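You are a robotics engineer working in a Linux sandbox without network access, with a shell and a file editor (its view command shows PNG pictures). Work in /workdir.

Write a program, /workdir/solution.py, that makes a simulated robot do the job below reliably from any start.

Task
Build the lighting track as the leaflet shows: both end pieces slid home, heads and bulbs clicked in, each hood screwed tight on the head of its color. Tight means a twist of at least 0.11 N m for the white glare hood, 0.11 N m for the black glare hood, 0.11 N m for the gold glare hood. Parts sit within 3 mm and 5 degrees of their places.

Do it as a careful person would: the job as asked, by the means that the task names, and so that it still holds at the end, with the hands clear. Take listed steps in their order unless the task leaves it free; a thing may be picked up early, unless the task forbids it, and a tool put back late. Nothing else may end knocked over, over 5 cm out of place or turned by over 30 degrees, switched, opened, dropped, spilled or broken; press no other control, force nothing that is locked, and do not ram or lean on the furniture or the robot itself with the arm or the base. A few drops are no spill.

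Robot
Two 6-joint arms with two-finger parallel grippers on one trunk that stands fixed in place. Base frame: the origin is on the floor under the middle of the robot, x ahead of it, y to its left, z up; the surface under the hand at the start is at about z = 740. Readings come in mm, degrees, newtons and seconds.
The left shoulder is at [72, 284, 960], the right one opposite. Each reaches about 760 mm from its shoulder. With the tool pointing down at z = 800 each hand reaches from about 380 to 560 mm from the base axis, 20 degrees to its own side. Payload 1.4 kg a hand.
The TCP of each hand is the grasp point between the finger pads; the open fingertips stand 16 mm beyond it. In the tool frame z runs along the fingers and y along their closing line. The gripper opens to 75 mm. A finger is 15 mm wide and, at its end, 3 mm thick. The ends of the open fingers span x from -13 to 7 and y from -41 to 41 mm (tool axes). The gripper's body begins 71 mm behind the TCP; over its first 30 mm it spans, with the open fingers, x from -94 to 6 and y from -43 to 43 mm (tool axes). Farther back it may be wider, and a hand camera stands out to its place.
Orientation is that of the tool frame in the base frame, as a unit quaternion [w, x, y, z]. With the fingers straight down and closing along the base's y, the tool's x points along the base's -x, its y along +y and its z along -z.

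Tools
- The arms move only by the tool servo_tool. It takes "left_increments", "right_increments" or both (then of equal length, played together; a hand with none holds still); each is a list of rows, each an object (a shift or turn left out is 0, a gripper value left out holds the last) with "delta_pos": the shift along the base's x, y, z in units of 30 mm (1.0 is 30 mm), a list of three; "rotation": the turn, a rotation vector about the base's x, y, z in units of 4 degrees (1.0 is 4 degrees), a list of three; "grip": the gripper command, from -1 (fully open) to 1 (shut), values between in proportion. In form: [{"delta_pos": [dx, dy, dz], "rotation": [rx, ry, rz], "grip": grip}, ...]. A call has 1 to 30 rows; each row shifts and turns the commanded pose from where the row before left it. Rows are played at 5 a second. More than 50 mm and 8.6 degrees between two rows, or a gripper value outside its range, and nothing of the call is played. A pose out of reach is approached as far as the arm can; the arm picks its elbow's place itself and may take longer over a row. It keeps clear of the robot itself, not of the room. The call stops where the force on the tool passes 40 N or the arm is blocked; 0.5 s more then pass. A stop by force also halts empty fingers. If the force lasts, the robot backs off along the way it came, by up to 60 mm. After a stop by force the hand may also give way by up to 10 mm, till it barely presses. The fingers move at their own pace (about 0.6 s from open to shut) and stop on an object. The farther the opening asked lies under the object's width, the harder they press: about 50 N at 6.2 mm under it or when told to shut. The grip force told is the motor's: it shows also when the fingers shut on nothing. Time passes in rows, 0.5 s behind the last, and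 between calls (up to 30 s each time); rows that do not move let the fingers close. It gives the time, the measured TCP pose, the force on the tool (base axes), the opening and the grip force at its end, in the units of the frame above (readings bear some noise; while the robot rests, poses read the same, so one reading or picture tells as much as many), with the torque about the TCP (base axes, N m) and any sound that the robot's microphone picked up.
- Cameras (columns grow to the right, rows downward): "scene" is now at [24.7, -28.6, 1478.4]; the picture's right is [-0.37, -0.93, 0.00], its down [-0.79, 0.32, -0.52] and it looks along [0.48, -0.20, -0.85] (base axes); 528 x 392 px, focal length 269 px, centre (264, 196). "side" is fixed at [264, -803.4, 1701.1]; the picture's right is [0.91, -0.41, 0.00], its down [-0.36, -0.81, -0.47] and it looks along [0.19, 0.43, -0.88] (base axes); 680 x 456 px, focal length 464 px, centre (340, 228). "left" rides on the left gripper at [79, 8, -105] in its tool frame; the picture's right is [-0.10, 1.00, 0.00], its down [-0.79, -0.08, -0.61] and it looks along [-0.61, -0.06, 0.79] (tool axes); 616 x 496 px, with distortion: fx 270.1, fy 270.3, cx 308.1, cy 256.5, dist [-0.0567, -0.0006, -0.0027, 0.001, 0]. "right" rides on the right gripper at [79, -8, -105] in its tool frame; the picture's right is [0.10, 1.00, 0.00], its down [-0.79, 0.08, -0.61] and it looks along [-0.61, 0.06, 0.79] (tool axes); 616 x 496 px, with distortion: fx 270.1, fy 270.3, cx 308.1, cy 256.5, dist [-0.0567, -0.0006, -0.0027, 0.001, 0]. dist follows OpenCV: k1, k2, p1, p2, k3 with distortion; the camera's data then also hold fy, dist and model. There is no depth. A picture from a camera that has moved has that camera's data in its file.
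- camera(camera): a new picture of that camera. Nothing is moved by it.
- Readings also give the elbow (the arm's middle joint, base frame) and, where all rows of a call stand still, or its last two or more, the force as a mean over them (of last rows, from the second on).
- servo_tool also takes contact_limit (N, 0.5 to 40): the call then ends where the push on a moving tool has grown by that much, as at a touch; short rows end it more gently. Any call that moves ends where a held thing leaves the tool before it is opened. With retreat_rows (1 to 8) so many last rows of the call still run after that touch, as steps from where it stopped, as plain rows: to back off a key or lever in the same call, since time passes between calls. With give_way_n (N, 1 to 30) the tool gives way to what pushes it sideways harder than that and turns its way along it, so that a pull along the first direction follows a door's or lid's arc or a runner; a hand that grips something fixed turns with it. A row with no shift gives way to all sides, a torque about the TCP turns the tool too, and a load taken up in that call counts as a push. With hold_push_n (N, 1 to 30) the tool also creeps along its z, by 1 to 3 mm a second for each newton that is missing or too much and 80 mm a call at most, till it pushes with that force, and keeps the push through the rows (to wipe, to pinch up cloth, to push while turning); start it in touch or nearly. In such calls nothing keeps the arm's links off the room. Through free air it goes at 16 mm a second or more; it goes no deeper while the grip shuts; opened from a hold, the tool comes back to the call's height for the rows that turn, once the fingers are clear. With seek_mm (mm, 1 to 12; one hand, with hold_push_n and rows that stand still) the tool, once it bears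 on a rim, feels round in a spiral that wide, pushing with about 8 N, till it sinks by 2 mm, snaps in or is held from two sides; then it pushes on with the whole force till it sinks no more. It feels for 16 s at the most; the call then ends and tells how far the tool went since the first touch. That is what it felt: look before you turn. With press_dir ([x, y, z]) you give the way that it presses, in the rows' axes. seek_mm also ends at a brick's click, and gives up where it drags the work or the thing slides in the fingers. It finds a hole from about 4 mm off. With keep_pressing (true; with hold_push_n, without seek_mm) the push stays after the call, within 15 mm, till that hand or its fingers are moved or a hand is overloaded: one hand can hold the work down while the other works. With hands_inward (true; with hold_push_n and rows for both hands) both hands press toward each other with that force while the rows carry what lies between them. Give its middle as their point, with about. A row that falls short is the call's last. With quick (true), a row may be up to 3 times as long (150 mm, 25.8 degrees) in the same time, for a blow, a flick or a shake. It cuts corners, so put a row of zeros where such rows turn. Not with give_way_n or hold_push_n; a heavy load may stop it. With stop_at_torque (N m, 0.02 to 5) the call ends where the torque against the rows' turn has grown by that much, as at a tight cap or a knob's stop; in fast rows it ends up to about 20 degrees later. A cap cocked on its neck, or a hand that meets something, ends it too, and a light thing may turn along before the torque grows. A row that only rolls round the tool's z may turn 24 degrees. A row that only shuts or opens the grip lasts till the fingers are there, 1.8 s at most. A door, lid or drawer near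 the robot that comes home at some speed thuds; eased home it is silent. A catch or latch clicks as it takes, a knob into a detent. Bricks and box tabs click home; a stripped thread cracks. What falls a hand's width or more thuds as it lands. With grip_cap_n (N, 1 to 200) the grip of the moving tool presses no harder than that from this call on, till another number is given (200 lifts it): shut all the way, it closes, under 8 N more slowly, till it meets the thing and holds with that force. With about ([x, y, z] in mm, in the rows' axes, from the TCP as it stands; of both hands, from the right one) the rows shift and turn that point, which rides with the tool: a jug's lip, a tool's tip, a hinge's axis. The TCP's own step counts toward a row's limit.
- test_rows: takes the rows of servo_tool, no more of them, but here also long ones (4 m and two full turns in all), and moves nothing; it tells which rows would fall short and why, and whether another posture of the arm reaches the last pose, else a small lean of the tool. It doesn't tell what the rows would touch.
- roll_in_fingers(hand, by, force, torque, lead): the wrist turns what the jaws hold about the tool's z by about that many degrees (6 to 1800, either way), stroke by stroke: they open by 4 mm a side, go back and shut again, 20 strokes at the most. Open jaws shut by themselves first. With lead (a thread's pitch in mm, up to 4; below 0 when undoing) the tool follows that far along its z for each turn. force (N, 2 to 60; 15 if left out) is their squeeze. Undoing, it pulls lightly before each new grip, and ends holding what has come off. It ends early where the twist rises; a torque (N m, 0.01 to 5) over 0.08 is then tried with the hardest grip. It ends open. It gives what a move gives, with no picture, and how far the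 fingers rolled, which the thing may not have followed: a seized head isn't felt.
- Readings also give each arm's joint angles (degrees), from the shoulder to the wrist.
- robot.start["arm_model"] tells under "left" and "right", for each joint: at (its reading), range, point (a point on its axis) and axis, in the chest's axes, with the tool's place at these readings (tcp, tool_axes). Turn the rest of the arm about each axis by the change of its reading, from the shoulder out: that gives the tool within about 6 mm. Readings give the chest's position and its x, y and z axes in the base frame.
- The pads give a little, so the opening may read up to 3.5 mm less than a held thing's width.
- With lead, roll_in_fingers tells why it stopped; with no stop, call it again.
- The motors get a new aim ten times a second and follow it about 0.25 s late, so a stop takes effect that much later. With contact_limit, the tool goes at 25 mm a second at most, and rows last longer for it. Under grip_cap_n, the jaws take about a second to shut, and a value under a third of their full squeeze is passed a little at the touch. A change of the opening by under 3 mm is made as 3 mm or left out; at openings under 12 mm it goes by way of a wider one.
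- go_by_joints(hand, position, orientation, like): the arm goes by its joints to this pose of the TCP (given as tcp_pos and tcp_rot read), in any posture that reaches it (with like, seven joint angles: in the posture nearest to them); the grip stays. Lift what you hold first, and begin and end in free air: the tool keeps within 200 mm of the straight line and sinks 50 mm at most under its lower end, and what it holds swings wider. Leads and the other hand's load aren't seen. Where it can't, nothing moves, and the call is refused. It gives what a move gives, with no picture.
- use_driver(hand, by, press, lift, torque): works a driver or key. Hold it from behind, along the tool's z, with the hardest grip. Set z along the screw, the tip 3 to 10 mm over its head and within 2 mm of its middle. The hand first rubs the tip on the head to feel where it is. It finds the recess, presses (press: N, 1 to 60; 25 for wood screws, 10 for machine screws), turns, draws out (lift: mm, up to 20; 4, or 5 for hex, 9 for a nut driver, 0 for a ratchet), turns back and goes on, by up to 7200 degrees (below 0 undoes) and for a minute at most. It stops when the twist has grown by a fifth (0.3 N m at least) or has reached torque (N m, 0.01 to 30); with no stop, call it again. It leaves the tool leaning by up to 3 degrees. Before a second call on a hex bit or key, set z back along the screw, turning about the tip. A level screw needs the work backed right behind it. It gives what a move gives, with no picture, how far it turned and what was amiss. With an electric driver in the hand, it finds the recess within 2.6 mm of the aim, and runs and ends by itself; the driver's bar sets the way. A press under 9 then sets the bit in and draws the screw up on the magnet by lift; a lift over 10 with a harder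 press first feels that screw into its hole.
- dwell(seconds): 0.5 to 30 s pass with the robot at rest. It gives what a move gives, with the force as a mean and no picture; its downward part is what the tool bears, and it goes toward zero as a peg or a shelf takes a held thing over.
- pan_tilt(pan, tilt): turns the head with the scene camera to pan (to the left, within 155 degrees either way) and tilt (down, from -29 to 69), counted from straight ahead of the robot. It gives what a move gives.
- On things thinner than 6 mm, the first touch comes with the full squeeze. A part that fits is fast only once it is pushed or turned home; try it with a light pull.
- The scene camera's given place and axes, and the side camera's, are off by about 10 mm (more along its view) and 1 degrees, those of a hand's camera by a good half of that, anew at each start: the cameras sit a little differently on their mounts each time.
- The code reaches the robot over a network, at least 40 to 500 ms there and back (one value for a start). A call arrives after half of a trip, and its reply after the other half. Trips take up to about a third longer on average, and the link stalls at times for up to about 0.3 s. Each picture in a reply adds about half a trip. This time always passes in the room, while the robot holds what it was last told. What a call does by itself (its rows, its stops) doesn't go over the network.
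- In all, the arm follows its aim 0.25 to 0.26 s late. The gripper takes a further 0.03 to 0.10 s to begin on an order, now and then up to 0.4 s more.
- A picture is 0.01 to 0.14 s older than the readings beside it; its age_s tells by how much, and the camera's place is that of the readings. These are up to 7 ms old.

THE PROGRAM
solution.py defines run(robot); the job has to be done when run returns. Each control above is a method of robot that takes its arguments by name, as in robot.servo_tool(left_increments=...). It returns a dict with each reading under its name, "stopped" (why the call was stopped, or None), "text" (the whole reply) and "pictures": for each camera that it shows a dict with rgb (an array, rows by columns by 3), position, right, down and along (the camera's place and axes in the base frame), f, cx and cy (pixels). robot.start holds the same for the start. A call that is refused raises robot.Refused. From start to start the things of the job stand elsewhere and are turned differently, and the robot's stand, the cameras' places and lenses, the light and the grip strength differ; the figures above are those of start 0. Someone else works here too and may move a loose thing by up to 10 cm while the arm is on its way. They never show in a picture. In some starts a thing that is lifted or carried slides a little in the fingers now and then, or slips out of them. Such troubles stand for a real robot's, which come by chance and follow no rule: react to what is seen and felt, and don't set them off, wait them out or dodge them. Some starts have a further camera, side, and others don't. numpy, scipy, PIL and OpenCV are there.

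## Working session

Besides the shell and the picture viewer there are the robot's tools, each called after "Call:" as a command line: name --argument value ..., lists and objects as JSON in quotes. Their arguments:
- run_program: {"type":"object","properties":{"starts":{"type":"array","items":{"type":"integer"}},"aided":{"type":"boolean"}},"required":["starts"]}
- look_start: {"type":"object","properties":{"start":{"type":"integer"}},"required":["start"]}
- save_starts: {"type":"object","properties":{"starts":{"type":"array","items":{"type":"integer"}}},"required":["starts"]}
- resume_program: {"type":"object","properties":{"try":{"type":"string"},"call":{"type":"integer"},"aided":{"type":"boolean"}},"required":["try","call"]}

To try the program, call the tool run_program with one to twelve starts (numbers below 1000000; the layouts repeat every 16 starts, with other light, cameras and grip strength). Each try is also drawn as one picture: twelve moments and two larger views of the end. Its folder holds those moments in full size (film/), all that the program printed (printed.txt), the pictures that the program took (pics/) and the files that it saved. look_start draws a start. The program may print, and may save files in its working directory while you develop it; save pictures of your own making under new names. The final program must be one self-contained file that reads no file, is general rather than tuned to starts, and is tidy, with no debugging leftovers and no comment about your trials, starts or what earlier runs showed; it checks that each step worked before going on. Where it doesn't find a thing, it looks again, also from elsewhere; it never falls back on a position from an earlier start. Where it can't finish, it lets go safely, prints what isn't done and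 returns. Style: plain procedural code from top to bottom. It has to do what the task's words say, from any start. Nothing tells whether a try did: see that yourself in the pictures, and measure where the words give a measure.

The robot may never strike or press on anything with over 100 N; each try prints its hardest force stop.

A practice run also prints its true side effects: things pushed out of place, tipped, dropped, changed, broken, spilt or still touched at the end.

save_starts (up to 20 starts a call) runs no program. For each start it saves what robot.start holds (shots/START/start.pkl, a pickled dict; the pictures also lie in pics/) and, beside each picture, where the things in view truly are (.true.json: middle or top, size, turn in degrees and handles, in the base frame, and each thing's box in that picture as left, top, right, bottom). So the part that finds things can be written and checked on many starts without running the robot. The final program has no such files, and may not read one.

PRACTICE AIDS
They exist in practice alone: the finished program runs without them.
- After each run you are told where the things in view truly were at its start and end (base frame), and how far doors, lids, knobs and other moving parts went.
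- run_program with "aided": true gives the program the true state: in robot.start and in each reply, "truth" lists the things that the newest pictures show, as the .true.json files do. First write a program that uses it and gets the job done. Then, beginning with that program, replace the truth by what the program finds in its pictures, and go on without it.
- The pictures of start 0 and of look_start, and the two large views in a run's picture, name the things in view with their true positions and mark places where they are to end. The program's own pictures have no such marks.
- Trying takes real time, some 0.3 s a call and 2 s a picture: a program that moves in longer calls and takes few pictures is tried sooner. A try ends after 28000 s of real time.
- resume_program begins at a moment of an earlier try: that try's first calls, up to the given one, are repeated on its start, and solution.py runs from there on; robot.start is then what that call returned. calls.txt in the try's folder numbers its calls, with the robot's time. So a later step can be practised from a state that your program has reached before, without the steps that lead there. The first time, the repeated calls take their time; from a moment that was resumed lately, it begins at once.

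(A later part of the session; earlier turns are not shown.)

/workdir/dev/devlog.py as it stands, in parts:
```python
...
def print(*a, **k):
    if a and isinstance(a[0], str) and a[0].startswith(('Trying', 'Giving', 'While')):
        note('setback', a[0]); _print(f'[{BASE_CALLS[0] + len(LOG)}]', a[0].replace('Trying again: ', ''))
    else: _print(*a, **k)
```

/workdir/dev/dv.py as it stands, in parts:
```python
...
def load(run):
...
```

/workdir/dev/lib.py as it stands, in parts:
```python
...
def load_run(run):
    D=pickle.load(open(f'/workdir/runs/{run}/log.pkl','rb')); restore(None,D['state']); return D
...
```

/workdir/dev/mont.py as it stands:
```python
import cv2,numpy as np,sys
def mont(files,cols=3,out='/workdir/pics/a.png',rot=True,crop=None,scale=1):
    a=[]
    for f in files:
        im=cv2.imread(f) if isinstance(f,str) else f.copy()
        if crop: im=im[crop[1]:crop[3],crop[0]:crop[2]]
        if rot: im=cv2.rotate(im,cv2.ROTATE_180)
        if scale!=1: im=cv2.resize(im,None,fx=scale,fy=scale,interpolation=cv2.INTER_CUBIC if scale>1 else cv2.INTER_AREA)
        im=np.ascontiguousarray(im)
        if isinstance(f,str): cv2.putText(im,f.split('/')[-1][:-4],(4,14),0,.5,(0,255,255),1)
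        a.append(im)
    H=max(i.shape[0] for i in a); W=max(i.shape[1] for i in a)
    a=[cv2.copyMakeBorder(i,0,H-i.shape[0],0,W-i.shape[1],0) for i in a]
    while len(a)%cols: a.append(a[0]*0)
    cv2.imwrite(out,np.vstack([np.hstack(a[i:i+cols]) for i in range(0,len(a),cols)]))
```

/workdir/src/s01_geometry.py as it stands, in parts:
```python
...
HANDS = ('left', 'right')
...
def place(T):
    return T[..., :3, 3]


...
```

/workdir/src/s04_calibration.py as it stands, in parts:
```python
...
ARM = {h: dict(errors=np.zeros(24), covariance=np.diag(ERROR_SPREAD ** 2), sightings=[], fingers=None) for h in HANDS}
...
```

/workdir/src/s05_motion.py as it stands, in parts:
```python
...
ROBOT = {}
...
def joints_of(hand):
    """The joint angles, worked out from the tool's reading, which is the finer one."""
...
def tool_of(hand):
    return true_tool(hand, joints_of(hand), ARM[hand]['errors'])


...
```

```bash
cd /workdir; cat dev/lib.py dev/notes.py dev/calls.py dev/show.py dev/t15.py dev/t26.py dev/mock.py; ls runs; ls runs/026_start0; df -h . | tail -1
```

```text
import pickle,sys,time,glob,json
sys.path.insert(0,'/workdir/dev')
for _f in sorted(glob.glob('/workdir/src/s[0-9]*.py')): exec(compile(open(_f).read(),_f,'exec'))
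from mont import mont
np.set_printoptions(precision=2,suppress=True,linewidth=170)
def reset():
    THINGS.clear(); TABLE_COLOUR.clear()
    for h in HANDS: ARM[h].update(errors=np.zeros(24),covariance=np.diag(ERROR_SPREAD**2),sightings=[],fingers=None)
def old_views(run):
    log=pickle.load(open(f'/workdir/runs/{run}/log.pkl','rb')); V=[]; last=None
    for name,kw,rep in log:
        if 'left_tcp_pos' in rep: last=rep
        if name=='camera':
            h=kw['camera']; v=make_view(rep['pictures'][h],h); v['truth']=rep.get('truth'); v['rep']=last
            if h in HANDS: v.update(q=np.delete(last[h+'_joint angles'],2),width=last[h+'_width'])
            V.append(v)
    return V,log
def draw(v,things,scale=1.5,gain=1.4,others=None):
    im=cv2.resize(np.clip(v['rgb'][...,::-1]*gain,0,255).astype(np.uint8),None,fx=scale,fy=scale,interpolation=cv2.INTER_CUBIC)
    for t in things:
        e=visible_edges(v,t['model'],t['T'],[o for o in things if o is not t])
        for p in e['pixels']: cv2.circle(im,tuple(np.round(((p+.5)*scale-.5)*8).astype(int)),5,(0,255,0),-1,cv2.LINE_AA,3)
    return im
def load_survey(run):
    D=pickle.load(open(f'/workdir/runs/{run}/log.pkl','rb')); E=D['extra']; reset()
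    ARM.update(E['ARM']); THINGS.update(E['THINGS']); SCENE.update(E['SCENE']); TABLE_COLOUR.update(E['TC'])
    for t in THINGS.values(): t['model']=make_model(t['kind'],t['colour'])
    for v in E['views']+[E['head']]: sort_tones(v)
    return E['views'],E['head'],D
def truth_of(D):
    out={}
    for rep in [D['start']]+[r for _,_,r in D['log']]:
        for t in rep.get('truth') or []:
            key=t['name'] if 'spot' not in t['name'] else t['name']+str(round(t['centre'][0]/20))+str(round(t['centre'][1]/20))
            out[key]=t
    return list(out.values())
def compare(D,verbose=True):
    tr=[t for t in truth_of(D) if 'centre' in t]
    alias=lambda n:{'bulb':'spot bulb'}.get(n[:-2],n.replace(' head',' track head').replace(' hood',' glare hood') if 'block' not in n else n)
    P=[];out=[]
    for t in THINGS.values():
        if t['kind'] in('track',): continue
        c=[u for u in tr if u['name']==alias(t['name'])]
        if t['T'] is None: out.append((t,None)); continue
        if not c: continue
        u=min(c,key=lambda u:length(np.array(u['centre'])-place(t['T']))); out.append((t,u))
        if t['kind']!='leaflet' and length(np.array(u['centre'])-place(t['T']))<60: P.append(np.r_[place(t['T']),u['centre']])
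    P=np.array(P); f=lambda p:(apply(shift(p[0],p[1],0)@rz(p[2]),P[:,:3])-P[:,3:])[:,:2].ravel()
    p=least_squares(f,np.zeros(3),loss='soft_l1',f_scale=2).x; F=shift(p[0],p[1],0)@rz(p[2])
    for t,u in out:
        if u is None: print('   MISSING',t['name']); continue
        T=F@t['T']; e=place(T)-u['centre']; tilt=np.degrees(np.arccos(np.clip(T[2,2],-1,1))); yaw=np.degrees(np.arctan2(T[1,0],T[0,0])); d=t.get('dbg',{})
        dy=0 if t['kind'] in ROUND else (yaw-u['yaw']+90)%180-90 if 'block' in t['kind'] else (yaw-u['yaw']+180)%360-180
        bad=abs(e[1])>15 if t['kind']=='leaflet' else (length(e)>4.5 or abs(tilt-u['tilt'])>3 or abs(dy)>4 or d.get('support',0)<.55)
        if verbose or bad: print('  ','BAD' if bad else '   ',f"{t['name']:11s} e={e.round(1)} tilt {tilt:.0f}/{u['tilt']} dyaw {dy:.0f} sup {d.get('support',0):.2f} pur {d.get('purity',0):.2f} sc {d.get('score',0):.0f}")
    return F
def load_found(s):
    import os
    f=f'/workdir/dev/found{s}.pkl'; V,H,D=load_survey(f'007_start{s}')
    if not os.path.exists(f):
        TABLE_COLOUR.clear()
        for v in V: sort_tones(v)
        find_leaflet(V); find_things(V); pickle.dump({n:t['T'] for n,t in THINGS.items()},open(f,'wb'))
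    THINGS.clear(); add_things()
    for n,T in pickle.load(open(f,'rb')).items(): THINGS[n]['T']=T
    return V,H,D
ORDER=['power feed','end cap']+[c+' head' for c in COLOURS]+[f'bulb {i}' for i in (1,2,3)]+[c+' hood' for c in COLOURS]
exec(open('/workdir/dev/devlog.py').read()); np.set_printoptions(precision=2,suppress=True,linewidth=170)
def load_run(run):
    D=pickle.load(open(f'/workdir/runs/{run}/log.pkl','rb')); restore(None,D['state']); return D
def at_view(v):
    fat(v)
    for n,(T,f) in v['poses'].items(): THINGS[n].update(T=T,fitted=f)
    for h in HANDS: ARM[h].update(load=None,hold=None)
    if v['load']: ARM[v['camera']].update(load=THINGS[v['load']],hold=v['hold']); THINGS[v['load']]['T']=v['tool']@v['hold']
    sort_tones(v)
def show(V,cols=4,scale=.75,gain=1.4,overlay=True):
    ims=[]
    for v in V:
        at_view(v); im=draw(v,[t for t in known_things() if t['kind']!='leaflet'] if overlay else [],scale,gain); im=cv2.rotate(im,cv2.ROTATE_180); cv2.putText(im,f"{v['call']} {v['camera']}",(5,18),0,.6,(0,255,255),2); ims.append(im)
    mont(ims,cols,rot=False)
def zoom(v,p,things=(),h=40,s=6,gain=1.3):
    c=project(v,p)[0]; c0=np.round(c).astype(int)-h
    M=np.float32([[s,0,-c0[0]*s+s/2-.5],[0,s,-c0[1]*s+s/2-.5]]); im=cv2.warpAffine(np.clip(v['rgb'][...,::-1]*gain,0,255).astype(np.uint8),M,(2*h*s,2*h*s),flags=cv2.INTER_CUBIC)
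    for t in things:
        for q in visible_edges({**v,'clear':v['inside']},t['model'],t['T'],[o for o in things if o is not t])['pixels']: cv2.circle(im,tuple(np.round((q-c0+.5)*s-.5).astype(int)),1,(0,255,0),-1)
    return im
import pickle,sys,numpy as np
np.set_printoptions(precision=1,suppress=True,linewidth=200)
D=pickle.load(open(f'/workdir/runs/{sys.argv[1]}/log.pkl','rb')); kinds=sys.argv[2].split(',') if len(sys.argv)>2 and sys.argv[2]!='all' else None
lo,hi=(int(sys.argv[3]),int(sys.argv[4])) if len(sys.argv)>4 else (0,1e9)
for n in D['notes']:
    if (kinds is None or n[1] in kinds) and lo<=n[0]<=hi: print(*[round(float(x),2) if isinstance(x,float) else x for x in n])
import pickle,sys,numpy as np
D=pickle.load(open(f'/workdir/runs/{sys.argv[1]}/log.pkl','rb')); base=D['state']['call']-len(D['log']); lo,hi=int(sys.argv[2]),int(sys.argv[3]); names=sys.argv[4].split(',') if len(sys.argv)>4 else []
for i,(n,kw,r) in enumerate(D['log']):
    c=base+i+1
    if not lo<=c<=hi: continue
    if n!='servo_tool': print(c,n,kw); continue
    h='left' if 'left_increments' in kw else 'right'; rows=kw[h+'_increments']
    t=[f"{[int(x) for x in u['centre']]} y{u['yaw']:.0f} t{u['tilt']}" for nm in names for u in r.get('truth') or [] if nm in u['name']]
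    print(c,h[0],len(rows),'g%.1f'%rows[0]['grip'] if 'grip' in rows[0] else '',f"w={r[h+'_width']} f={r[h+'_finger_force']}",np.round(r[h+'_contact_force']).astype(int),r[h+'_ft_torque'],*t,r.get('heard') or '',r['stopped'] or '')
exec(open('/workdir/dev/lib.py').read())
D=load_run(sys.argv[1]); V=D['views']; sel=eval('V['+sys.argv[2]+']') if ':' in sys.argv[2] else [v for v in V if v['call'] in eval('['+sys.argv[2]+']')]
show(sel,int(sys.argv[3]) if len(sys.argv)>3 else 4,float(sys.argv[4]) if len(sys.argv)>4 else .72,overlay=len(sys.argv)<6)
exec(open('/workdir/dev/lib.py').read())
for s in sys.argv[1:]:
    load_found(s); t0=time.time(); out=[]
    for n in ORDER:
        th=THINGS[n]; txt=n+':'
        for _ in range(6):
            try: t,leg=next_leg(th)
            except Setback as e:
                txt+=' FAIL(take %s, fit %s)'%([round(grasp_costs(h,th,th['T'][None],obstacles_for(h,th)).min(),1) for h in HANDS],[round(home_costs(h,th,obstacles_for(h,th)).min(),1) for h in HANDS]); break
            txt+=f" {'' if t is th else '['+t['name']+']'}{leg['hand'][0]}{leg['cost']:.0f}"
            if leg['rest'] is None: break
            t['T']=leg['rest']
        th.update(T=home_of(th),fitted=True); out.append(txt.replace('np.float64',''))
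    print('start',s,place(THINGS['track']['T'])[:2].round(),round(time.time()-t0),'s |',' | '.join(out),flush=True)
exec(open('/workdir/dev/lib.py').read())
ims=[]
for run,call,name in eval(sys.argv[1]):
    D=load_run(run); v=[v for v in D['views'] if v['call']<=call][-1]; at_view(v); th=THINGS[name]
    flat = np.allclose(levelled(th, shift(0, 0, 1) @ th['T']), th['T'], atol=0.2)
    fit=close_fit(v,th,th['T'],spring(4,4,1.5,.7,.7,5) if flat else spring(4,4,2,3,3,4),known_things(th))
    print(run,v['call'],flat,'sup',round(fit['support'],2),'pur',round(fit['purity'],2),fit['count'],between(th['T'],fit['T']),place(th['T']),[ (u['centre'],u['yaw'],u['tilt']) for u in v['truth'] if name.split()[0] in u['name'] and name.split()[-1] in u['name']],TABLE_COLOUR)
    th['T']=fit['T']; ims.append(draw(v,[t for t in known_things() if t['kind']!='leaflet'],.9,1.0))
    ims.append(cv2.resize(np.dstack([np.clip(v['tones'][k].astype(int)*2+50,0,255).astype(np.uint8) for k in('black','white','table')]),None,fx=.9,fy=.9))
mont(ims,2,rot=False)
# kinematic mock robot: pictures are replayed stills
import pickle,numpy as np
class Mock:
    class Refused(Exception): pass
    def __init__(s,N,start,head):
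        s.N=N; s.start=start; s.head=head; s.t=0; s.calls=0
        s.T={h:N['nominal_tool'](h,np.delete(start[h+'_joint angles'],2)) for h in ('left','right')}; s.w={'left':75.,'right':75.}
    def reply(s):
        r={'time':s.t,'stopped':None,'text':''}
        for h,T in s.T.items():
            x,y,z,w=s.N['Rotation'].from_matrix(T[:3,:3]).as_quat(); r[h+'_tcp_rot']=[w,x,y,z]; r[h+'_tcp_pos']=T[:3,3].tolist(); r[h+'_joint angles']=np.insert(s.N['nominal_joints'](h,T),2,0).tolist(); r[h+'_width']=s.w[h]
        return r
    def servo_tool(s,**kw):
        s.calls+=1
        for h in s.T:
            for r in kw.get(h+'_increments',[]):
                d=np.r_[np.array(r.get('delta_pos',[0,0,0]))*30,np.array(r.get('rotation',[0,0,0]))*4]
                assert np.linalg.norm(d[:3])<=50 and np.linalg.norm(d[3:])<=8.6,d
                s.T[h]=s.N['nudged'](s.T[h],d); s.t+=.2
        s.t+=.5; return s.reply()
    def pan_tilt(s,**kw): return s.reply()
    def camera(s,camera): return {'pictures':{camera:s.head if camera=='scene' else s.start['pictures'][camera]}}
002_start3
003_start3
004_start3
005_start19
005_start3
005_start6
006_start3
007_start0
007_start1
007_start10
007_start11
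007_start12
007_start13
007_start2
007_start4
007_start5
007_start7
007_start8
007_start9
008_start10
009_start10
010_start10
011_start10
012_start10
013_start10
014_start10
015_start10
016_start10
017_start10
018_start10
019_start10
020_start10
021_start10
022_start10
023_start10
024_start10
025_start10
026_start0
026_start1
026_start14
026_start2
026_start3
026_start6
calls.txt
ck_blackhead_done.pkl
ck_blackhead_lined.pkl
ck_blackhood_done.pkl
ck_blackhood_lined.pkl
ck_bulb1_done.pkl
ck_bulb1_lined.pkl
ck_bulb2_done.pkl
ck_bulb2_lined.pkl
ck_bulb3_done.pkl
ck_bulb3_lined.pkl
ck_endcap_done.pkl
ck_endcap_lined.pkl
ck_goldhead_done.pkl
ck_goldhead_lined.pkl
ck_goldhood_done.pkl
ck_goldhood_lined.pkl
ck_powerfeed_done.pkl
ck_powerfeed_lined.pkl
ck_survey.pkl
ck_whitehead_done.pkl
ck_whitehead_lined.pkl
ck_whitehood_done.pkl
ck_whitehood_lined.pkl
film
film.png
log.pkl
pics
printed.txt
solution.py
/dev/vda        252G  4.8G   77G   6% /
```

```bash
cd /workdir; export OMP_NUM_THREADS=1; python dev/notes.py 026_start3 leg,setback,seat,hold,tap,press 320 450 | cut -c1-200 | head -60; python dev/calls.py 026_start3 425 445 "spot bulb" | cut -c1-260
```

```text
324 tap [-2.9  3.3 12.5]
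326 hold 0.86
336 tap [ 1.6 -1.7 13.5]
338 hold 0.84
352 tap [-2.7 -0.7 13.3]
354 hold 0.86
364 tap [ 0.7  0.8 13.8]
366 hold 0.87
366 setback Trying again: the gold head does not go in.
373 setback Trying again: the gold head slipped out of the fingers.
378 leg gold head right 6.36 True 1.0
392 hold 0.73
399 leg gold head right 1.36 False 39.0
409 hold 0.87
412 hold 0.84
417 hold 0.82
423 tap [0.9 0.5 5.6]
424 press 3 [ 0.8  0.2  5.3 -0.1 -0.2  0.1] 
425 press 6 [ 0.3  0.5  4.8  0.1 -0.3  0.1] 
426 press 9 [ 0.4  0.7  4.   0.4 -0.4  0.1] 
427 press 12 [ 0.2  1.1  3.8  0.4 -0.6  0.2] 
428 press 15 [-0.1  0.3  1.3  0.6 -0.4 -0.1] 
429 press 15 [ 0.1  0.9  0.3  0.5 -0.4 -0.1] snap
433 seat 0.8 269.0 [-0.7  0.4  0.3  0.1 -0.6 -0.3]
433 leg bulb 1 left 0.47 False 20.0
441 setback Trying again: servo_tool was refused: row 1 steps farther than a row can; nothing moved.
441 setback Trying again: a pose is out of reach.
441 setback Trying again: a pose is out of reach.
441 setback Trying again: a pose is out of reach.
441 setback Trying again: a pose is out of reach.
441 setback Trying again: a pose is out of reach.
441 setback Trying again: a pose is out of reach.
441 setback Trying again: a pose is out of reach.
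441 setback Trying again: a pose is out of reach.
441 setback Trying again: a pose is out of reach.
441 setback Trying again: a pose is out of reach.
441 setback Trying again: a pose is out of reach.
441 setback Giving up: the bulb 1 could not be fitted.
441 setback While clearing the hands: a pose is out of reach.
441 setback While clearing the hands: no clear way.
425 r 5  w=57.4 f=58.7 [0 2 8] [0.01, 0.08, 0.08] [451, -222, 765] y-29 t0 [626, -115, 765] y-33 t0 [582, 114, 765] y-58 t0  
426 r 5  w=57.4 f=59.1 [ 2  1 12] [-0.07, 0.11, 0.04] [451, -222, 765] y-29 t0 [626, -115, 765] y-33 t0 [582, 114, 765] y-58 t0  
427 r 5  w=57.4 f=58.7 [-2 -2 15] [-0.05, 0.05, 0.02] [451, -222, 765] y-29 t0 [626, -115, 765] y-33 t0 [582, 114, 765] y-58 t0  
428 r 5  w=57.4 f=59.2 [ 0  0 11] [0.01, -0.12, 0.06] [451, -222, 765] y-29 t0 [626, -115, 765] y-33 t0 [582, 114, 765] y-58 t0  
429 r 5  w=57.4 f=58.7 [ 0  0 18] [-0.18, 0.15, 0.04] [451, -222, 765] y-29 t0 [626, -115, 765] y-33 t0 [582, 114, 765] y-58 t0 snap 
430 r 5  w=57.4 f=58.6 [-3 -3 -5] [0.01, -0.11, -0.01] [451, -222, 765] y-29 t0 [626, -115, 765] y-33 t0 [582, 114, 765] y-58 t0  
431 r 1 g-1.0 w=74.4 f=0.1 [-1 -1 -2] [0.0, 0.06, -0.02] [451, -222, 765] y-29 t0 [626, -115, 765] y-33 t0 [582, 114, 765] y-58 t0  
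432 r 10  w=74.4 f=0.0 [ 1  0 -3] [0.06, 0.02, 0.08] [451, -222, 765] y-29 t0 [626, -115, 765] y-33 t0 [582, 114, 765] y-58 t0  
433 camera {'camera': 'right'}
434 l 1 g-0.8 w=67.0 f=0.0 [-1 -5 -2] [0.04, 0.05, 0.04] [451, -222, 765] y-29 t0 [626, -115, 765] y-33 t0 [582, 114, 765] y-58 t0  
435 r 24  w=74.4 f=0.2 [ 2 -2  0] [-0.03, 0.04, -0.07] [451, -222, 765] y-29 t0 [626, -115, 765] y-33 t0 [582, 114, 765] y-58 t0  
436 l 24  w=67.0 f=0.0 [-10   4   0] [-0.05, 0.04, -0.03] [451, -222, 765] y-29 t0 [626, -115, 765] y-33 t0 [582, 114, 765] y-58 t0  
437 l 6  w=67.0 f=0.1 [-6  1  1] [0.01, -0.04, 0.03] [451, -222, 765] y-29 t0 [626, -115, 765] y-33 t0 [582, 114, 765] y-58 t0  
438 camera {'camera': 'left'}
439 l 7  w=67.0 f=0.2 [1 0 1] [0.06, 0.02, 0.0] [451, -222, 765] y-29 t0 [626, -115, 765] y-33 t0 [582, 114, 765] y-58 t0  
440 camera {'camera': 'left'}
441 l 7  w=67.0 f=0.2 [ 3 -1 -3] [0.01, 0.05, -0.05] [451, -222, 765] y-29 t0 [626, -115, 765] y-33 t0 [582, 114, 765] y-58 t0  
442 r 6  w=74.4 f=0.1 [ 1 -4  1] [0.02, 0.07, -0.02] [451, -222, 765] y-29 t0 [626, -115, 765] y-33 t0 [582, 114, 765] y-58 t0  
```

```bash
cd /workdir; export OMP_NUM_THREADS=1; python dev/notes.py 026_start6 leg,setback,seat,hold 0 230 | cut -c1-200 | head -40; python dev/calls.py 026_start6 180 200 "black track" | cut -c1-260; cat runs/026_start6/printed.txt | tail -5 | cut -c1-300
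```

```text
43 leg power feed left 0.98 False 0.0
52 hold 0.93
55 hold 0.86
60 hold 0.92
64 hold 0.91
77 seat 1.0 85.0 [ 0.2  0.5 -0.8  0.9 -0.4 -0.2]
77 leg end cap right 2.75 False 20.0
89 hold 0.89
92 hold 0.71
96 hold 0.68
102 hold 0.68
106 hold 0.67
119 seat 0.99 42.0 [ 0.  -2.6 -0.7 -1.5  0.2  0.2]
119 setback Trying again: the end cap is not fast in its place.
119 leg end cap right 1.72 False 8.5
127 hold 0.63
135 seat 1.0 43.0 [ 0.5 -0.4 -2.2 -0.4 -0.   1. ]
135 leg white head right 2.93 False 32.86
147 hold 0.85
150 hold 0.75
154 hold 0.8
157 hold 0.75
161 hold 0.8
164 hold 0.8
172 hold 0.76
193 seat 0.76 265.0 [ 0.5  0.1 -0.4 -0.4  0.5  0. ]
193 leg black head left 1.7 False 19.0
194 setback Trying again: no clear way.
194 leg black head left 2.77 False 38.41
195 setback Trying again: no clear way.
195 leg black head left 4.7 False 19.0
196 setback Trying again: no clear way.
196 leg black head left 5.77 False 38.41
197 setback Trying again: no clear way.
197 leg black head left 6.36 True 1.0
198 setback Trying again: no clear way.
198 leg black head left 6.48 True 11.0
199 setback Trying again: no clear way.
199 leg black head left 7.31 True 31.0
200 setback Trying again: no clear way.
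180 r 5  w=57.3 f=57.4 [-1 -1  3] [0.09, -0.14, 0.0] [384, 261, 766] y7 t74  
181 r 5  w=57.3 f=58.2 [2 3 6] [0.05, -0.07, 0.02] [384, 261, 766] y7 t74  
182 r 5  w=57.3 f=57.9 [5 5 6] [0.07, -0.26, 0.01] [384, 261, 766] y7 t74  
183 r 5  w=57.3 f=58.1 [2 2 9] [0.25, -0.41, -0.02] [384, 261, 766] y7 t74  
184 r 5  w=57.3 f=58.1 [ 4  3 11] [0.3, -0.41, 0.06] [384, 261, 766] y7 t74  
185 r 5  w=57.3 f=57.8 [ 3  2 15] [0.28, -0.37, -0.02] [384, 261, 766] y7 t74  
186 r 5  w=57.3 f=57.6 [ 3  2 18] [0.24, -0.44, -0.03] [384, 261, 766] y7 t74  
187 r 5  w=57.3 f=57.7 [ 3  2 18] [0.13, -0.45, -0.03] [384, 261, 766] y7 t74  
188 r 5  w=57.3 f=57.7 [-3 -2 10] [-0.25, 0.21, -0.04] [384, 261, 766] y7 t74  stopped in row 5 (right hand): the arm was blocked; the commanded pose is now the measured one
189 r 9  w=57.3 f=57.6 [-2 -1 11] [-0.14, 0.22, -0.02] [384, 261, 766] y7 t74 snap stopped in row 9 (right hand): the force on the tool passed its limit at 45 N (the readings are from after the stop); the commanded pose is now the measured one
190 r 5  w=57.3 f=57.4 [-5 -5 10] [0.05, 0.18, 0.02] [384, 261, 766] y7 t74  
191 r 1 g-1.0 w=74.5 f=0.0 [-1  0  1] [0.05, -0.07, -0.03] [384, 261, 766] y7 t74  
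192 r 10  w=74.5 f=0.1 [ 2  2 -3] [0.02, -0.03, 0.13] [384, 261, 766] y7 t74  
193 camera {'camera': 'right'}
194 l 1 g-1.0 w=74.9 f=0.1 [0 0 0] [-0.03, -0.01, 0.0] [384, 261, 766] y7 t74  
195 l 1 g-1.0 w=74.9 f=0.0 [1 1 0] [0.0, -0.02, -0.02] [384, 261, 766] y7 t74  
196 l 1 g-1.0 w=74.9 f=0.0 [0 0 0] [-0.02, 0.0, 0.02] [384, 261, 766] y7 t74  
197 l 1 g-1.0 w=74.9 f=0.1 [0 0 0] [-0.01, 0.04, -0.03] [384, 261, 766] y7 t74  
198 l 1 g-1.0 w=74.9 f=0.0 [0 0 0] [0.04, 0.01, -0.01] [384, 261, 766] y7 t74  
199 l 1 g-1.0 w=74.9 f=0.0 [ 0 -1  0] [-0.03, -0.03, -0.02] [384, 261, 766] y7 t74  
200 l 1 g-1.0 w=74.9 f=0.0 [0 1 0] [0.0, 0.0, 0.01] [384, 261, 766] y7 t74  
[205] no clear way.
[205] Giving up: the black head could not be fitted.
[206] While clearing the hands: no clear way.
Not done: black head, gold head, bulb 1, bulb 2, bulb 3, white hood, black hood, gold hood.
real 639 s, cpu 57 s, 45 views
```

```bash
cd /workdir; export OMP_NUM_THREADS=1; cat > dev/t27.py <<'E'
exec(open('/workdir/dev/lib.py').read())
D=load_run(sys.argv[1]); lo,hi=int(sys.argv[2]),int(sys.argv[3]); base=D['state']['call']-len(D['log'])
np.set_printoptions(precision=1)
for i,(n,kw,r) in enumerate(D['log']):
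    c=base+i+1
    if lo<=c<=hi and n=='servo_tool':
        h='left' if 'left_increments' in kw else 'right'; ROBOT['reading']=r; rows=kw[h+'_increments']
        d=np.sum([np.r_[np.array(x.get('delta_pos',[0,0,0]))*30,np.array(x.get('rotation',[0,0,0]))*4] for x in rows],0)
        print(c,h[0],len(rows),'q',joints_of(h),'tool',place(tool_of(h)),'cmd',d,'F',np.round(r[h+'_contact_force']),(r['stopped'] or '')[:60],r.get('heard') or '')
print({h:ARM[h]['errors'][6:12] for h in HANDS})
E
python dev/t27.py 026_start3 434 442; python dev/t27.py 026_start6 172 193; python dev/notes.py 026_start6 tap,press,hang 160 193
```

```text
434 l 1 q [-71.7  14.   82.   83.8  90.1   0.3] tool [ 140.6  608.8 1010.2] cmd [0 0 0 0 0 0] F [-1. -5. -2.]  
435 r 24 q [-72.   15.1  80.2  84.3  90.7   0.5] tool [ 146.4 -558.5 1009.7] cmd [-241.7 -546.6  117.4   17.    24.6  -75.7] F [ 2. -2. -0.]  
436 l 24 q [19.2 64.1 37.  61.7 92.6  7.5] tool [565.6 138.1 849.5] cmd [ 420.2 -452.5 -168.8    8.5  -12.4  -82.7] F [-10.   4.  -0.]  
437 l 6 q [19.3 66.9 31.9 63.7 92.4  7.4] tool [570.9 134.5 847.7] cmd [-0.1 -3.5 -2.3 -0.5  0.9 -1.3] F [-6.  1.  1.]  
439 l 7 q [19.5 71.7 29.4 63.1 92.1  7.5] tool [570.8 131.8 815.4] cmd [  2.3  -4.7 -31.5  -0.1   1.5   0.6] F [1. 0. 1.]  
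441 l 7 q [19.6 80.5 17.8 66.4 92.3  7.6] tool [577.7 128.6 788.5] cmd [  9.   -0.1 -21.6   0.9  -0.8   0.3] F [ 3. -1. -3.]  
442 r 6 q [-72.1  15.   80.4  84.2  90.   -0.2] tool [ 147.3 -557.8 1009.5] cmd [ 1.3 -2.2 -2.7 -0.3 -0.7  0.4] F [ 1. -4.  1.]  
{'left': array([ 0.3, -0.7,  0.6, -4.2, -0.8, -3.4]), 'right': array([-0.3,  0.3, -0.5,  1.2, -0.6,  3.5])}
173 r 5 q [ 47.4  36.4 102.4 -12.5 104.6   9.8] tool [451.9  88.5 851.9] cmd [-0.2  1.5 -0.4 -0.8  1.   0.1] F [-3. -4. -2.]  
174 r 5 q [ 47.5  37.1 102.2 -12.3 104.7   9.7] tool [451.   87.5 846. ] cmd [-0.1  0.  -7.1 -0.   0.  -0. ] F [ 0. -0.  1.]  
175 r 5 q [ 47.4  36.8 102.4 -12.4 104.7   9.8] tool [451.   87.  847.4] cmd [-0.4 -0.5  5.5  0.1  0.  -0.2] F [ 3.  5. -4.]  
176 r 5 q [ 47.5  37.2 102.5 -12.3 104.7   9.8] tool [450.   86.5 843.9] cmd [-0.1  0.  -7.1 -0.   0.  -0. ] F [ 1. -1.  1.]  
177 r 5 q [ 47.5  37.6 102.8 -13.3 104.9   9.8] tool [450.6  86.1 840.3] cmd [-0.   0.  -3.5 -0.   0.  -0. ] F [-0. -0.  2.]  
178 r 5 q [ 47.6  38.  103.5 -14.6 104.9   9.8] tool [449.   86.5 836. ] cmd [-12.3 -10.5 -20.6  -3.2   3.6   0.5] F [-0. -1.  8.]  
179 r 5 q [ 47.4  38.1 103.  -14.  104.8   9.8] tool [451.   85.8 836.5] cmd [ 5.5  3.6  7.5  1.2 -1.4  0. ] F [-1. -2.  7.]  
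180 r 5 q [ 47.4  38.1 103.9 -15.2 104.7   9.8] tool [450.3  84.8 834.8] cmd [ -8.6  -7.5 -10.7  -1.9   2.1   0.3] F [-1. -1.  3.]  
181 r 5 q [ 47.5  38.  104.4 -15.7 104.7   9.8] tool [448.2  85.  833.5] cmd [ -8.8  -7.5 -11.4  -1.9   2.2   0.3] F [2. 3. 6.]  
182 r 5 q [ 47.4  37.9 105.1 -16.3 104.6   9.8] tool [447.9  82.6 831.7] cmd [-8.5 -8.3 -9.3 -1.9  2.2  0.3] F [5. 5. 6.]  
183 r 5 q [ 47.3  37.9 105.5 -16.7 104.4  10.1] tool [446.8  82.3 830.4] cmd [ -9.   -7.6 -10.3  -1.9   2.2   0.3] F [2. 2. 9.]  
184 r 5 q [ 47.5  37.9 105.8 -16.8 104.3  10.1] tool [444.5  82.3 828.5] cmd [-9.1 -8.1 -8.1 -1.9  2.2  0.2] F [ 4.  3. 11.]  
185 r 5 q [ 47.4  38.1 105.9 -16.2 104.3  10.2] tool [443.5  80.  825.4] cmd [-8.8 -8.8 -8.9 -1.9  2.2  0.2] F [ 3.  2. 15.]  
186 r 5 q [ 47.2  38.  106.5 -16.7 104.1  10.2] tool [442.7  77.8 823.6] cmd [-9.3 -8.5 -8.2 -1.9  2.2  0.2] F [ 3.  2. 18.]  
187 r 5 q [ 47.4  38.2 106.5 -16.4 103.9   9.9] tool [440.5  78.  820.5] cmd [-9.3 -7.8 -7.8 -1.9  2.2  0.2] F [ 3.  2. 18.]  
188 r 5 q [ 47.3  37.9 106.7 -18.7 104.3   9.9] tool [446.4  81.8 829.5] cmd [-9.  -8.6 -7.8 -1.8  2.2  0.1] F [-3. -2. 10.] stopped in row 5 (right hand): the arm was blocked; the comm 
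189 r 9 q [ 47.3  39.6 105.4 -18.3 104.6   9.7] tool [448.5  82.3 820.1] cmd [-82.1 -73.5 -90.7 -20.1  22.4   2. ] F [-2. -1. 11.] stopped in row 9 (right hand): the force on the tool passed  snap
190 r 5 q [ 47.3  39.2 105.7 -19.7 104.8   9.5] tool [451.3  84.9 826.4] cmd [-0.1 -0.1 -0.1 -0.   0.  -0. ] F [-5. -5. 10.]  
191 r 1 q [ 47.3  39.7 105.6 -17.9 104.5   9.6] tool [446.9  80.5 817.1] cmd [0 0 0 0 0 0] F [-1. -0.  1.]  
192 r 10 q [ 48.1  29.1 110.3 -12.6 104.9   9.9] tool [426.7  68.3 866. ] cmd [-18.9 -11.7  55.4   0.8  -1.   -0.6] F [ 2.  2. -3.]  
{'left': array([ 0.1,  0.8, -0. , -1.7,  1.5, -1.2]), 'right': array([ 0.2, -0.3,  0.1, -0.7, -0.9,  0.6])}
166 hang [-1.1 -0.2  0.5 -0.2  0.4  0.6]
168 hang [ 0.1  0.2  0.3 -0.   0.1  0.4]
170 tap [-0.2  0.2  8.5]
174 hang [ 0.7  0.8  2.3 -0.1 -0.   0.4]
176 hang [-0.3 -0.2  0.2 -0.2  0.2  0.3]
178 tap [-0.1  2.2  7. ]
179 press 3 [ 2.2  1.9  7.4  0.2 -0.3  0.2] 
180 press 6 [ 1.8  1.4  6.5  0.7 -0.7  0.2] 
181 press 9 [ 0.8  2.4  7.3  1.  -1.   0.3] 
182 press 12 [ 1.3  0.4  6.5  1.2 -1.2  0.1] 
183 press 15 [ 1.2  1.   7.4  1.7 -1.3  0.1] 
184 press 18 [-0.2  1.8  6.9  1.9 -1.3  0.3] 
185 press 21 [ 0.5  0.9  6.4  1.7 -1.1  0.1] 
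186 press 24 [ 0.2 -1.   5.8  1.9 -1.2  0. ] 
187 press 27 [-1.   0.3  4.6  1.7 -1.2  0.5] 
188 press 30 [-3.9 -3.8 -2.1  1.1 -0.7  0.5] 
189 press 30 [ -1.8  -3.3 -11.5   0.1  -0.2   0.3] snap
```

```bash
cd /workdir; export OMP_NUM_THREADS=1; cat > dev/t28.py <<'E'
import pickle,sys,glob,numpy as np
for f in sorted(glob.glob(f'/workdir/runs/{sys.argv[1]}*/log.pkl')):
    D=pickle.load(open(f,'rb')); out=''
    for n in D['notes']:
        if n[1]=='leg': out+=f"\n{f.split('/')[3][4:]} [{n[0]}] {n[2]} {n[3][0]} lean{n[6]:.0f}{' aside' if n[5] else ''}:"
        elif n[1]=='tap': out+=f" T{n[2][2]:.1f}"
        elif n[1]=='press': out+=f" {n[2]}:{n[3][2]:.1f}{'*' if 'snap' in n[4] else ''}"
        elif n[1]=='slide': out+=f" {n[2]}:{abs(n[3][1]):.1f}"
        elif n[1]=='seat': out+=f" SEAT{np.round(n[4][:3],1)}"
        elif n[1]=='setback': out+=' !'+n[2][14:44]
    print('\n'.join(l for l in out.split('\n') if (' T' in l or 'SEAT' in l)))
E
python dev/t28.py 026
```

```text
start0 [51] power feed r lean0: 3:5.1 4:1.9 5:0.4 7:0.8 10:3.3 14:3.4 18:3.0 22:1.8 SEAT[ 0.4  0.4 -0.8]
start0 [109] end cap r lean0: 3:14.7 4:6.5 5:3.5 7:2.6 10:2.6 14:0.6 18:0.5 22:0.5 SEAT[-0.  -0.7 -0.8]
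start0 [138] white head r lean42: T6.4 3:4.6 6:4.2 9:3.6 12:0.0 12:-0.9* SEAT[-0.7 -0.2  0.2]
start0 [193] black head r lean39: T5.6 3:5.1 6:4.4 9:3.2 12:0.3* SEAT[-0.1  0.5  0.2]
start0 [251] gold head r lean9: T10.4 T9.6 T7.9 T9.0 T7.4 3:6.3 6:6.3 9:6.2 12:6.2 15:5.7 18:5.2 21:3.8 24:0.2 24:-3.3* SEAT[ 0.7 -0.2  0.2]
start0 [343] bulb 1 r lean40: T9.5 3:8.3 6:8.6 9:9.4 12:1.9 12:1.7* SEAT[ 0.3  0.5 -0.6]
start0 [380] bulb 2 r lean5: T7.7 3:5.5 3:2.8 3:2.2 6:1.6 9:1.2 12:0.8 15:0.8* SEAT[-0.4  1.3  0.5]
start0 [422] bulb 3 r lean0: T7.6 3:4.7 3:1.9 3:0.5 6:0.5 9:-0.3 12:-0.3* SEAT[ 0.1 -0.1 -0.2]
start0 [474] white hood r lean10: T19.2 3:16.2 3:11.1 3:7.7 3:7.6 6:7.8 SEAT[-0.7 -0.3 -0. ]
start0 [596] black hood r lean35: T19.0 3:14.0 3:10.3 3:7.5 3:5.2 3:4.9 6:4.9
start0 [635] black hood r lean5: 3:3.3 6:4.0 SEAT[ 0.5  0.5 -0.7]
start0 [725] gold hood r lean5: T17.5 3:14.0 3:10.3 3:4.3 3:4.1 6:3.6 SEAT[-0.5  0.2  0.1]
start1 [38] power feed l lean5: 3:11.8 4:5.3 5:2.7 7:1.7 10:2.9 14:2.3 18:2.1 22:3.2 SEAT[-0.8 -0.   0.2]
start1 [85] end cap r lean0: 3:11.1 4:5.7 5:5.4 7:5.4 10:5.8 14:2.1 18:1.7 22:2.5 SEAT[ 0.1 -0.6 -0.9]
start14 [44] power feed l lean0: 3:14.2 4:9.6 5:7.4 7:7.7 10:2.7 14:2.8 18:3.5 22:4.7 SEAT[ 0.6  2.9 -0.4] !the power feed is not fast in 
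start14 [72] power feed l lean1: 10:1.3 14:2.0 18:2.7 22:3.6 SEAT[ 0.6  0.4 -0.6]
start14 [141] end cap r lean15: 3:11.6 4:10.5 5:10.7 7:0.3 10:1.0 14:1.6 18:1.9 22:2.3 SEAT[ 0.5 -2.  -1.1] !the end cap is not fast in its
start14 [171] end cap l lean13: 10:0.5 14:1.0 18:1.2 22:0.9 SEAT[ 0.3 -0.8 -0.5]
start2 [99] power feed l lean0: 3:15.9 4:11.9 5:11.8 7:3.3 10:1.2 14:1.4 18:1.3 22:0.7 SEAT[ 0.4 -0.4 -0.3]
start2 [151] end cap r lean15: 3:4.7 4:0.8 5:1.0 7:0.3 10:0.5 14:0.8 18:1.5 22:1.3 SEAT[-0.3 -0.5 -0.8]
start2 [188] white head l lean9: T6.7 3:5.9 6:4.7 9:4.8 12:3.8 15:5.4 18:1.3* SEAT[0.2 0.5 0.4]
start2 [260] black head r lean29: T7.6 T5.3 3:5.2 6:4.2 9:4.5 12:4.3 15:-0.4* SEAT[-0.5  0.2  0.3]
start2 [339] gold head r lean39: T5.7 3:5.2 6:3.8 9:3.6 12:0.4* SEAT[ 0.5 -0.8 -0.7]
start2 [371] bulb 1 r lean20: T4.1 3:4.0 6:1.5 6:0.6 9:0.6 12:-0.6* SEAT[0.5 0.3 0.2]
start3 [43] power feed l lean0: 3:10.7 4:8.6 5:4.0 7:3.6 10:1.6 14:1.7 18:2.7 22:4.0 SEAT[ 0.6  2.6 -0.6] !the power feed is not fast in 
start3 [80] power feed l lean0: 10:0.8 14:1.5 18:2.8 22:3.3 SEAT[ 0.6  0.2 -0.6]
start3 [99] end cap r lean0: 3:11.9 4:10.7 5:1.3 7:1.3 10:1.0 14:0.1 18:1.4 22:1.0 SEAT[ 0.1 -0.4 -1.1]
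start3 [129] white head l lean29: T6.4 3:5.4 6:5.5 9:4.5 12:2.3 12:1.5* SEAT[ 0.4 -0.3 -0.5]
start3 [187] black head l lean39: T7.2 3:6.0 6:5.3 9:3.6 12:1.1* SEAT[ 0.1 -0.2 -0.2]
start3 [227] gold head l lean29: T14.3 T14.0 T14.1 T13.4 T13.0 T12.5 T13.5 T13.3 T13.8 !the gold head does not go in. !the gold head slipped out of t
start3 [399] gold head r lean39: T5.6 3:5.3 6:4.8 9:4.0 12:3.8 15:1.3 15:0.3* SEAT[-0.7  0.4  0.3]
start6 [43] power feed l lean0: 3:9.2 4:4.3 5:4.2 7:2.2 10:0.1 14:1.4 18:1.9 22:2.8 SEAT[ 0.2  0.5 -0.8]
start6 [77] end cap r lean20: 3:18.9 4:15.8 5:12.8 7:7.9 10:9.0 14:8.6 18:2.8 22:4.1 SEAT[ 0.  -2.6 -0.7] !the end cap is not fast in its
start6 [119] end cap r lean8: 10:2.6 14:0.9 18:1.9 22:1.8 SEAT[ 0.5 -0.4 -2.2]
start6 [135] white head r lean33: T8.5 T7.0 3:7.4 6:6.5 9:7.3 12:6.5 15:7.4 18:6.9 21:6.4 24:5.8 27:4.6 30:-2.1 30:-11.5* SEAT[ 0.5  0.1 -0.4]
```

```bash
cd /workdir; export OMP_NUM_THREADS=1; python - <<'E'
import pickle
D=pickle.load(open('runs/026_start3/log.pkl','rb'))
v=[v for v in D['views'] if v['call']==326][0]
for t in v['truth']: print({k:x for k,x in t.items() if k not in ('box',)})
for i,(n,kw,r) in enumerate(D['log'][322:330]): print(i+323,n,[t['centre'] for t in r.get('truth',[]) if 'gold track' in t['name']])
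E
python dev/show.py 026_start3 "239,242,246,326" 2 1.1
```

```text
{'name': 'power feed', 'centre': [412.0, 280.0, 765.0], 'size': [72.0, 36.0, 26.0], 'yaw': -90.0, 'tilt': 0, 'foot_top_z': [752.0, 778.0]}
{'name': 'end cap', 'centre': [411.0, -123.0, 765.0], 'size': [38.0, 36.0, 26.0], 'yaw': -90.0, 'tilt': 0, 'foot_top_z': [752.0, 778.0]}
{'name': 'white track head', 'centre': [411.0, 179.0, 806.0], 'size': [62.0, 58.0, 89.0], 'yaw': 90.0, 'tilt': 1, 'foot_top_z': [761.0, 851.0]}
{'name': 'black track head', 'centre': [410.0, 69.0, 806.0], 'size': [62.0, 58.0, 89.0], 'yaw': 90.0, 'tilt': 1, 'foot_top_z': [761.0, 851.0]}
{'name': 'gold track head', 'centre': [409.0, -35.0, 817.0], 'size': [62.0, 58.0, 89.0], 'yaw': 81.0, 'tilt': 1, 'foot_top_z': [772.0, 862.0]}
{'name': 'spot bulb', 'centre': [451.0, -222.0, 765.0], 'size': [50.0, 50.0, 51.0], 'yaw': -29.0, 'tilt': 0, 'foot_top_z': [740.0, 791.0]}
{'name': 'spot bulb', 'centre': [626.0, -115.0, 765.0], 'size': [50.0, 50.0, 51.0], 'yaw': -33.0, 'tilt': 0, 'foot_top_z': [740.0, 791.0]}
{'name': 'spot bulb', 'centre': [582.0, 114.0, 765.0], 'size': [50.0, 50.0, 51.0], 'yaw': -58.0, 'tilt': 0, 'foot_top_z': [740.0, 791.0]}
{'name': 'white glare hood', 'centre': [466.0, -326.0, 763.0], 'size': [58.0, 58.0, 46.0], 'yaw': -136.0, 'tilt': 0, 'foot_top_z': [740.0, 786.0]}
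{'name': 'black glare hood', 'centre': [288.0, -210.0, 763.0], 'size': [58.0, 58.0, 46.0], 'yaw': 10.0, 'tilt': 0, 'foot_top_z': [740.0, 786.0]}
{'name': 'gold glare hood', 'centre': [307.0, -399.0, 763.0], 'size': [58.0, 58.0, 46.0], 'yaw': -38.0, 'tilt': 0, 'foot_top_z': [740.0, 786.0]}
{'name': 'bulb block', 'centre': [508.0, -65.0, 751.0], 'size': [210.0, 55.0, 22.0], 'yaw': -90.0, 'tilt': 0, 'foot_top_z': [740.0, 762.0]}
{'name': 'head block', 'centre': [503.0, 317.0, 751.0], 'size': [280.0, 60.0, 22.0], 'yaw': -85.0, 'tilt': 0, 'foot_top_z': [740.0, 762.0]}
{'name': 'leaflet', 'centre': [789.0, 69.0, 873.0], 'size': [420.0, 193.0, 265.0], 'yaw': -94.0, 'tilt': 0, 'foot_top_z': [740.0, 1005.0]}
323 servo_tool [[411.0, -37.0, 817.0]]
324 servo_tool [[410.0, -37.0, 817.0]]
325 servo_tool [[409.0, -35.0, 817.0]]
326 camera [[409.0, -35.0, 817.0]]
327 servo_tool [[413.0, -42.0, 820.0]]
328 servo_tool [[413.0, -42.0, 816.0]]
329 servo_tool [[412.0, -40.0, 817.0]]
330 servo_tool [[412.0, -41.0, 818.0]]
```

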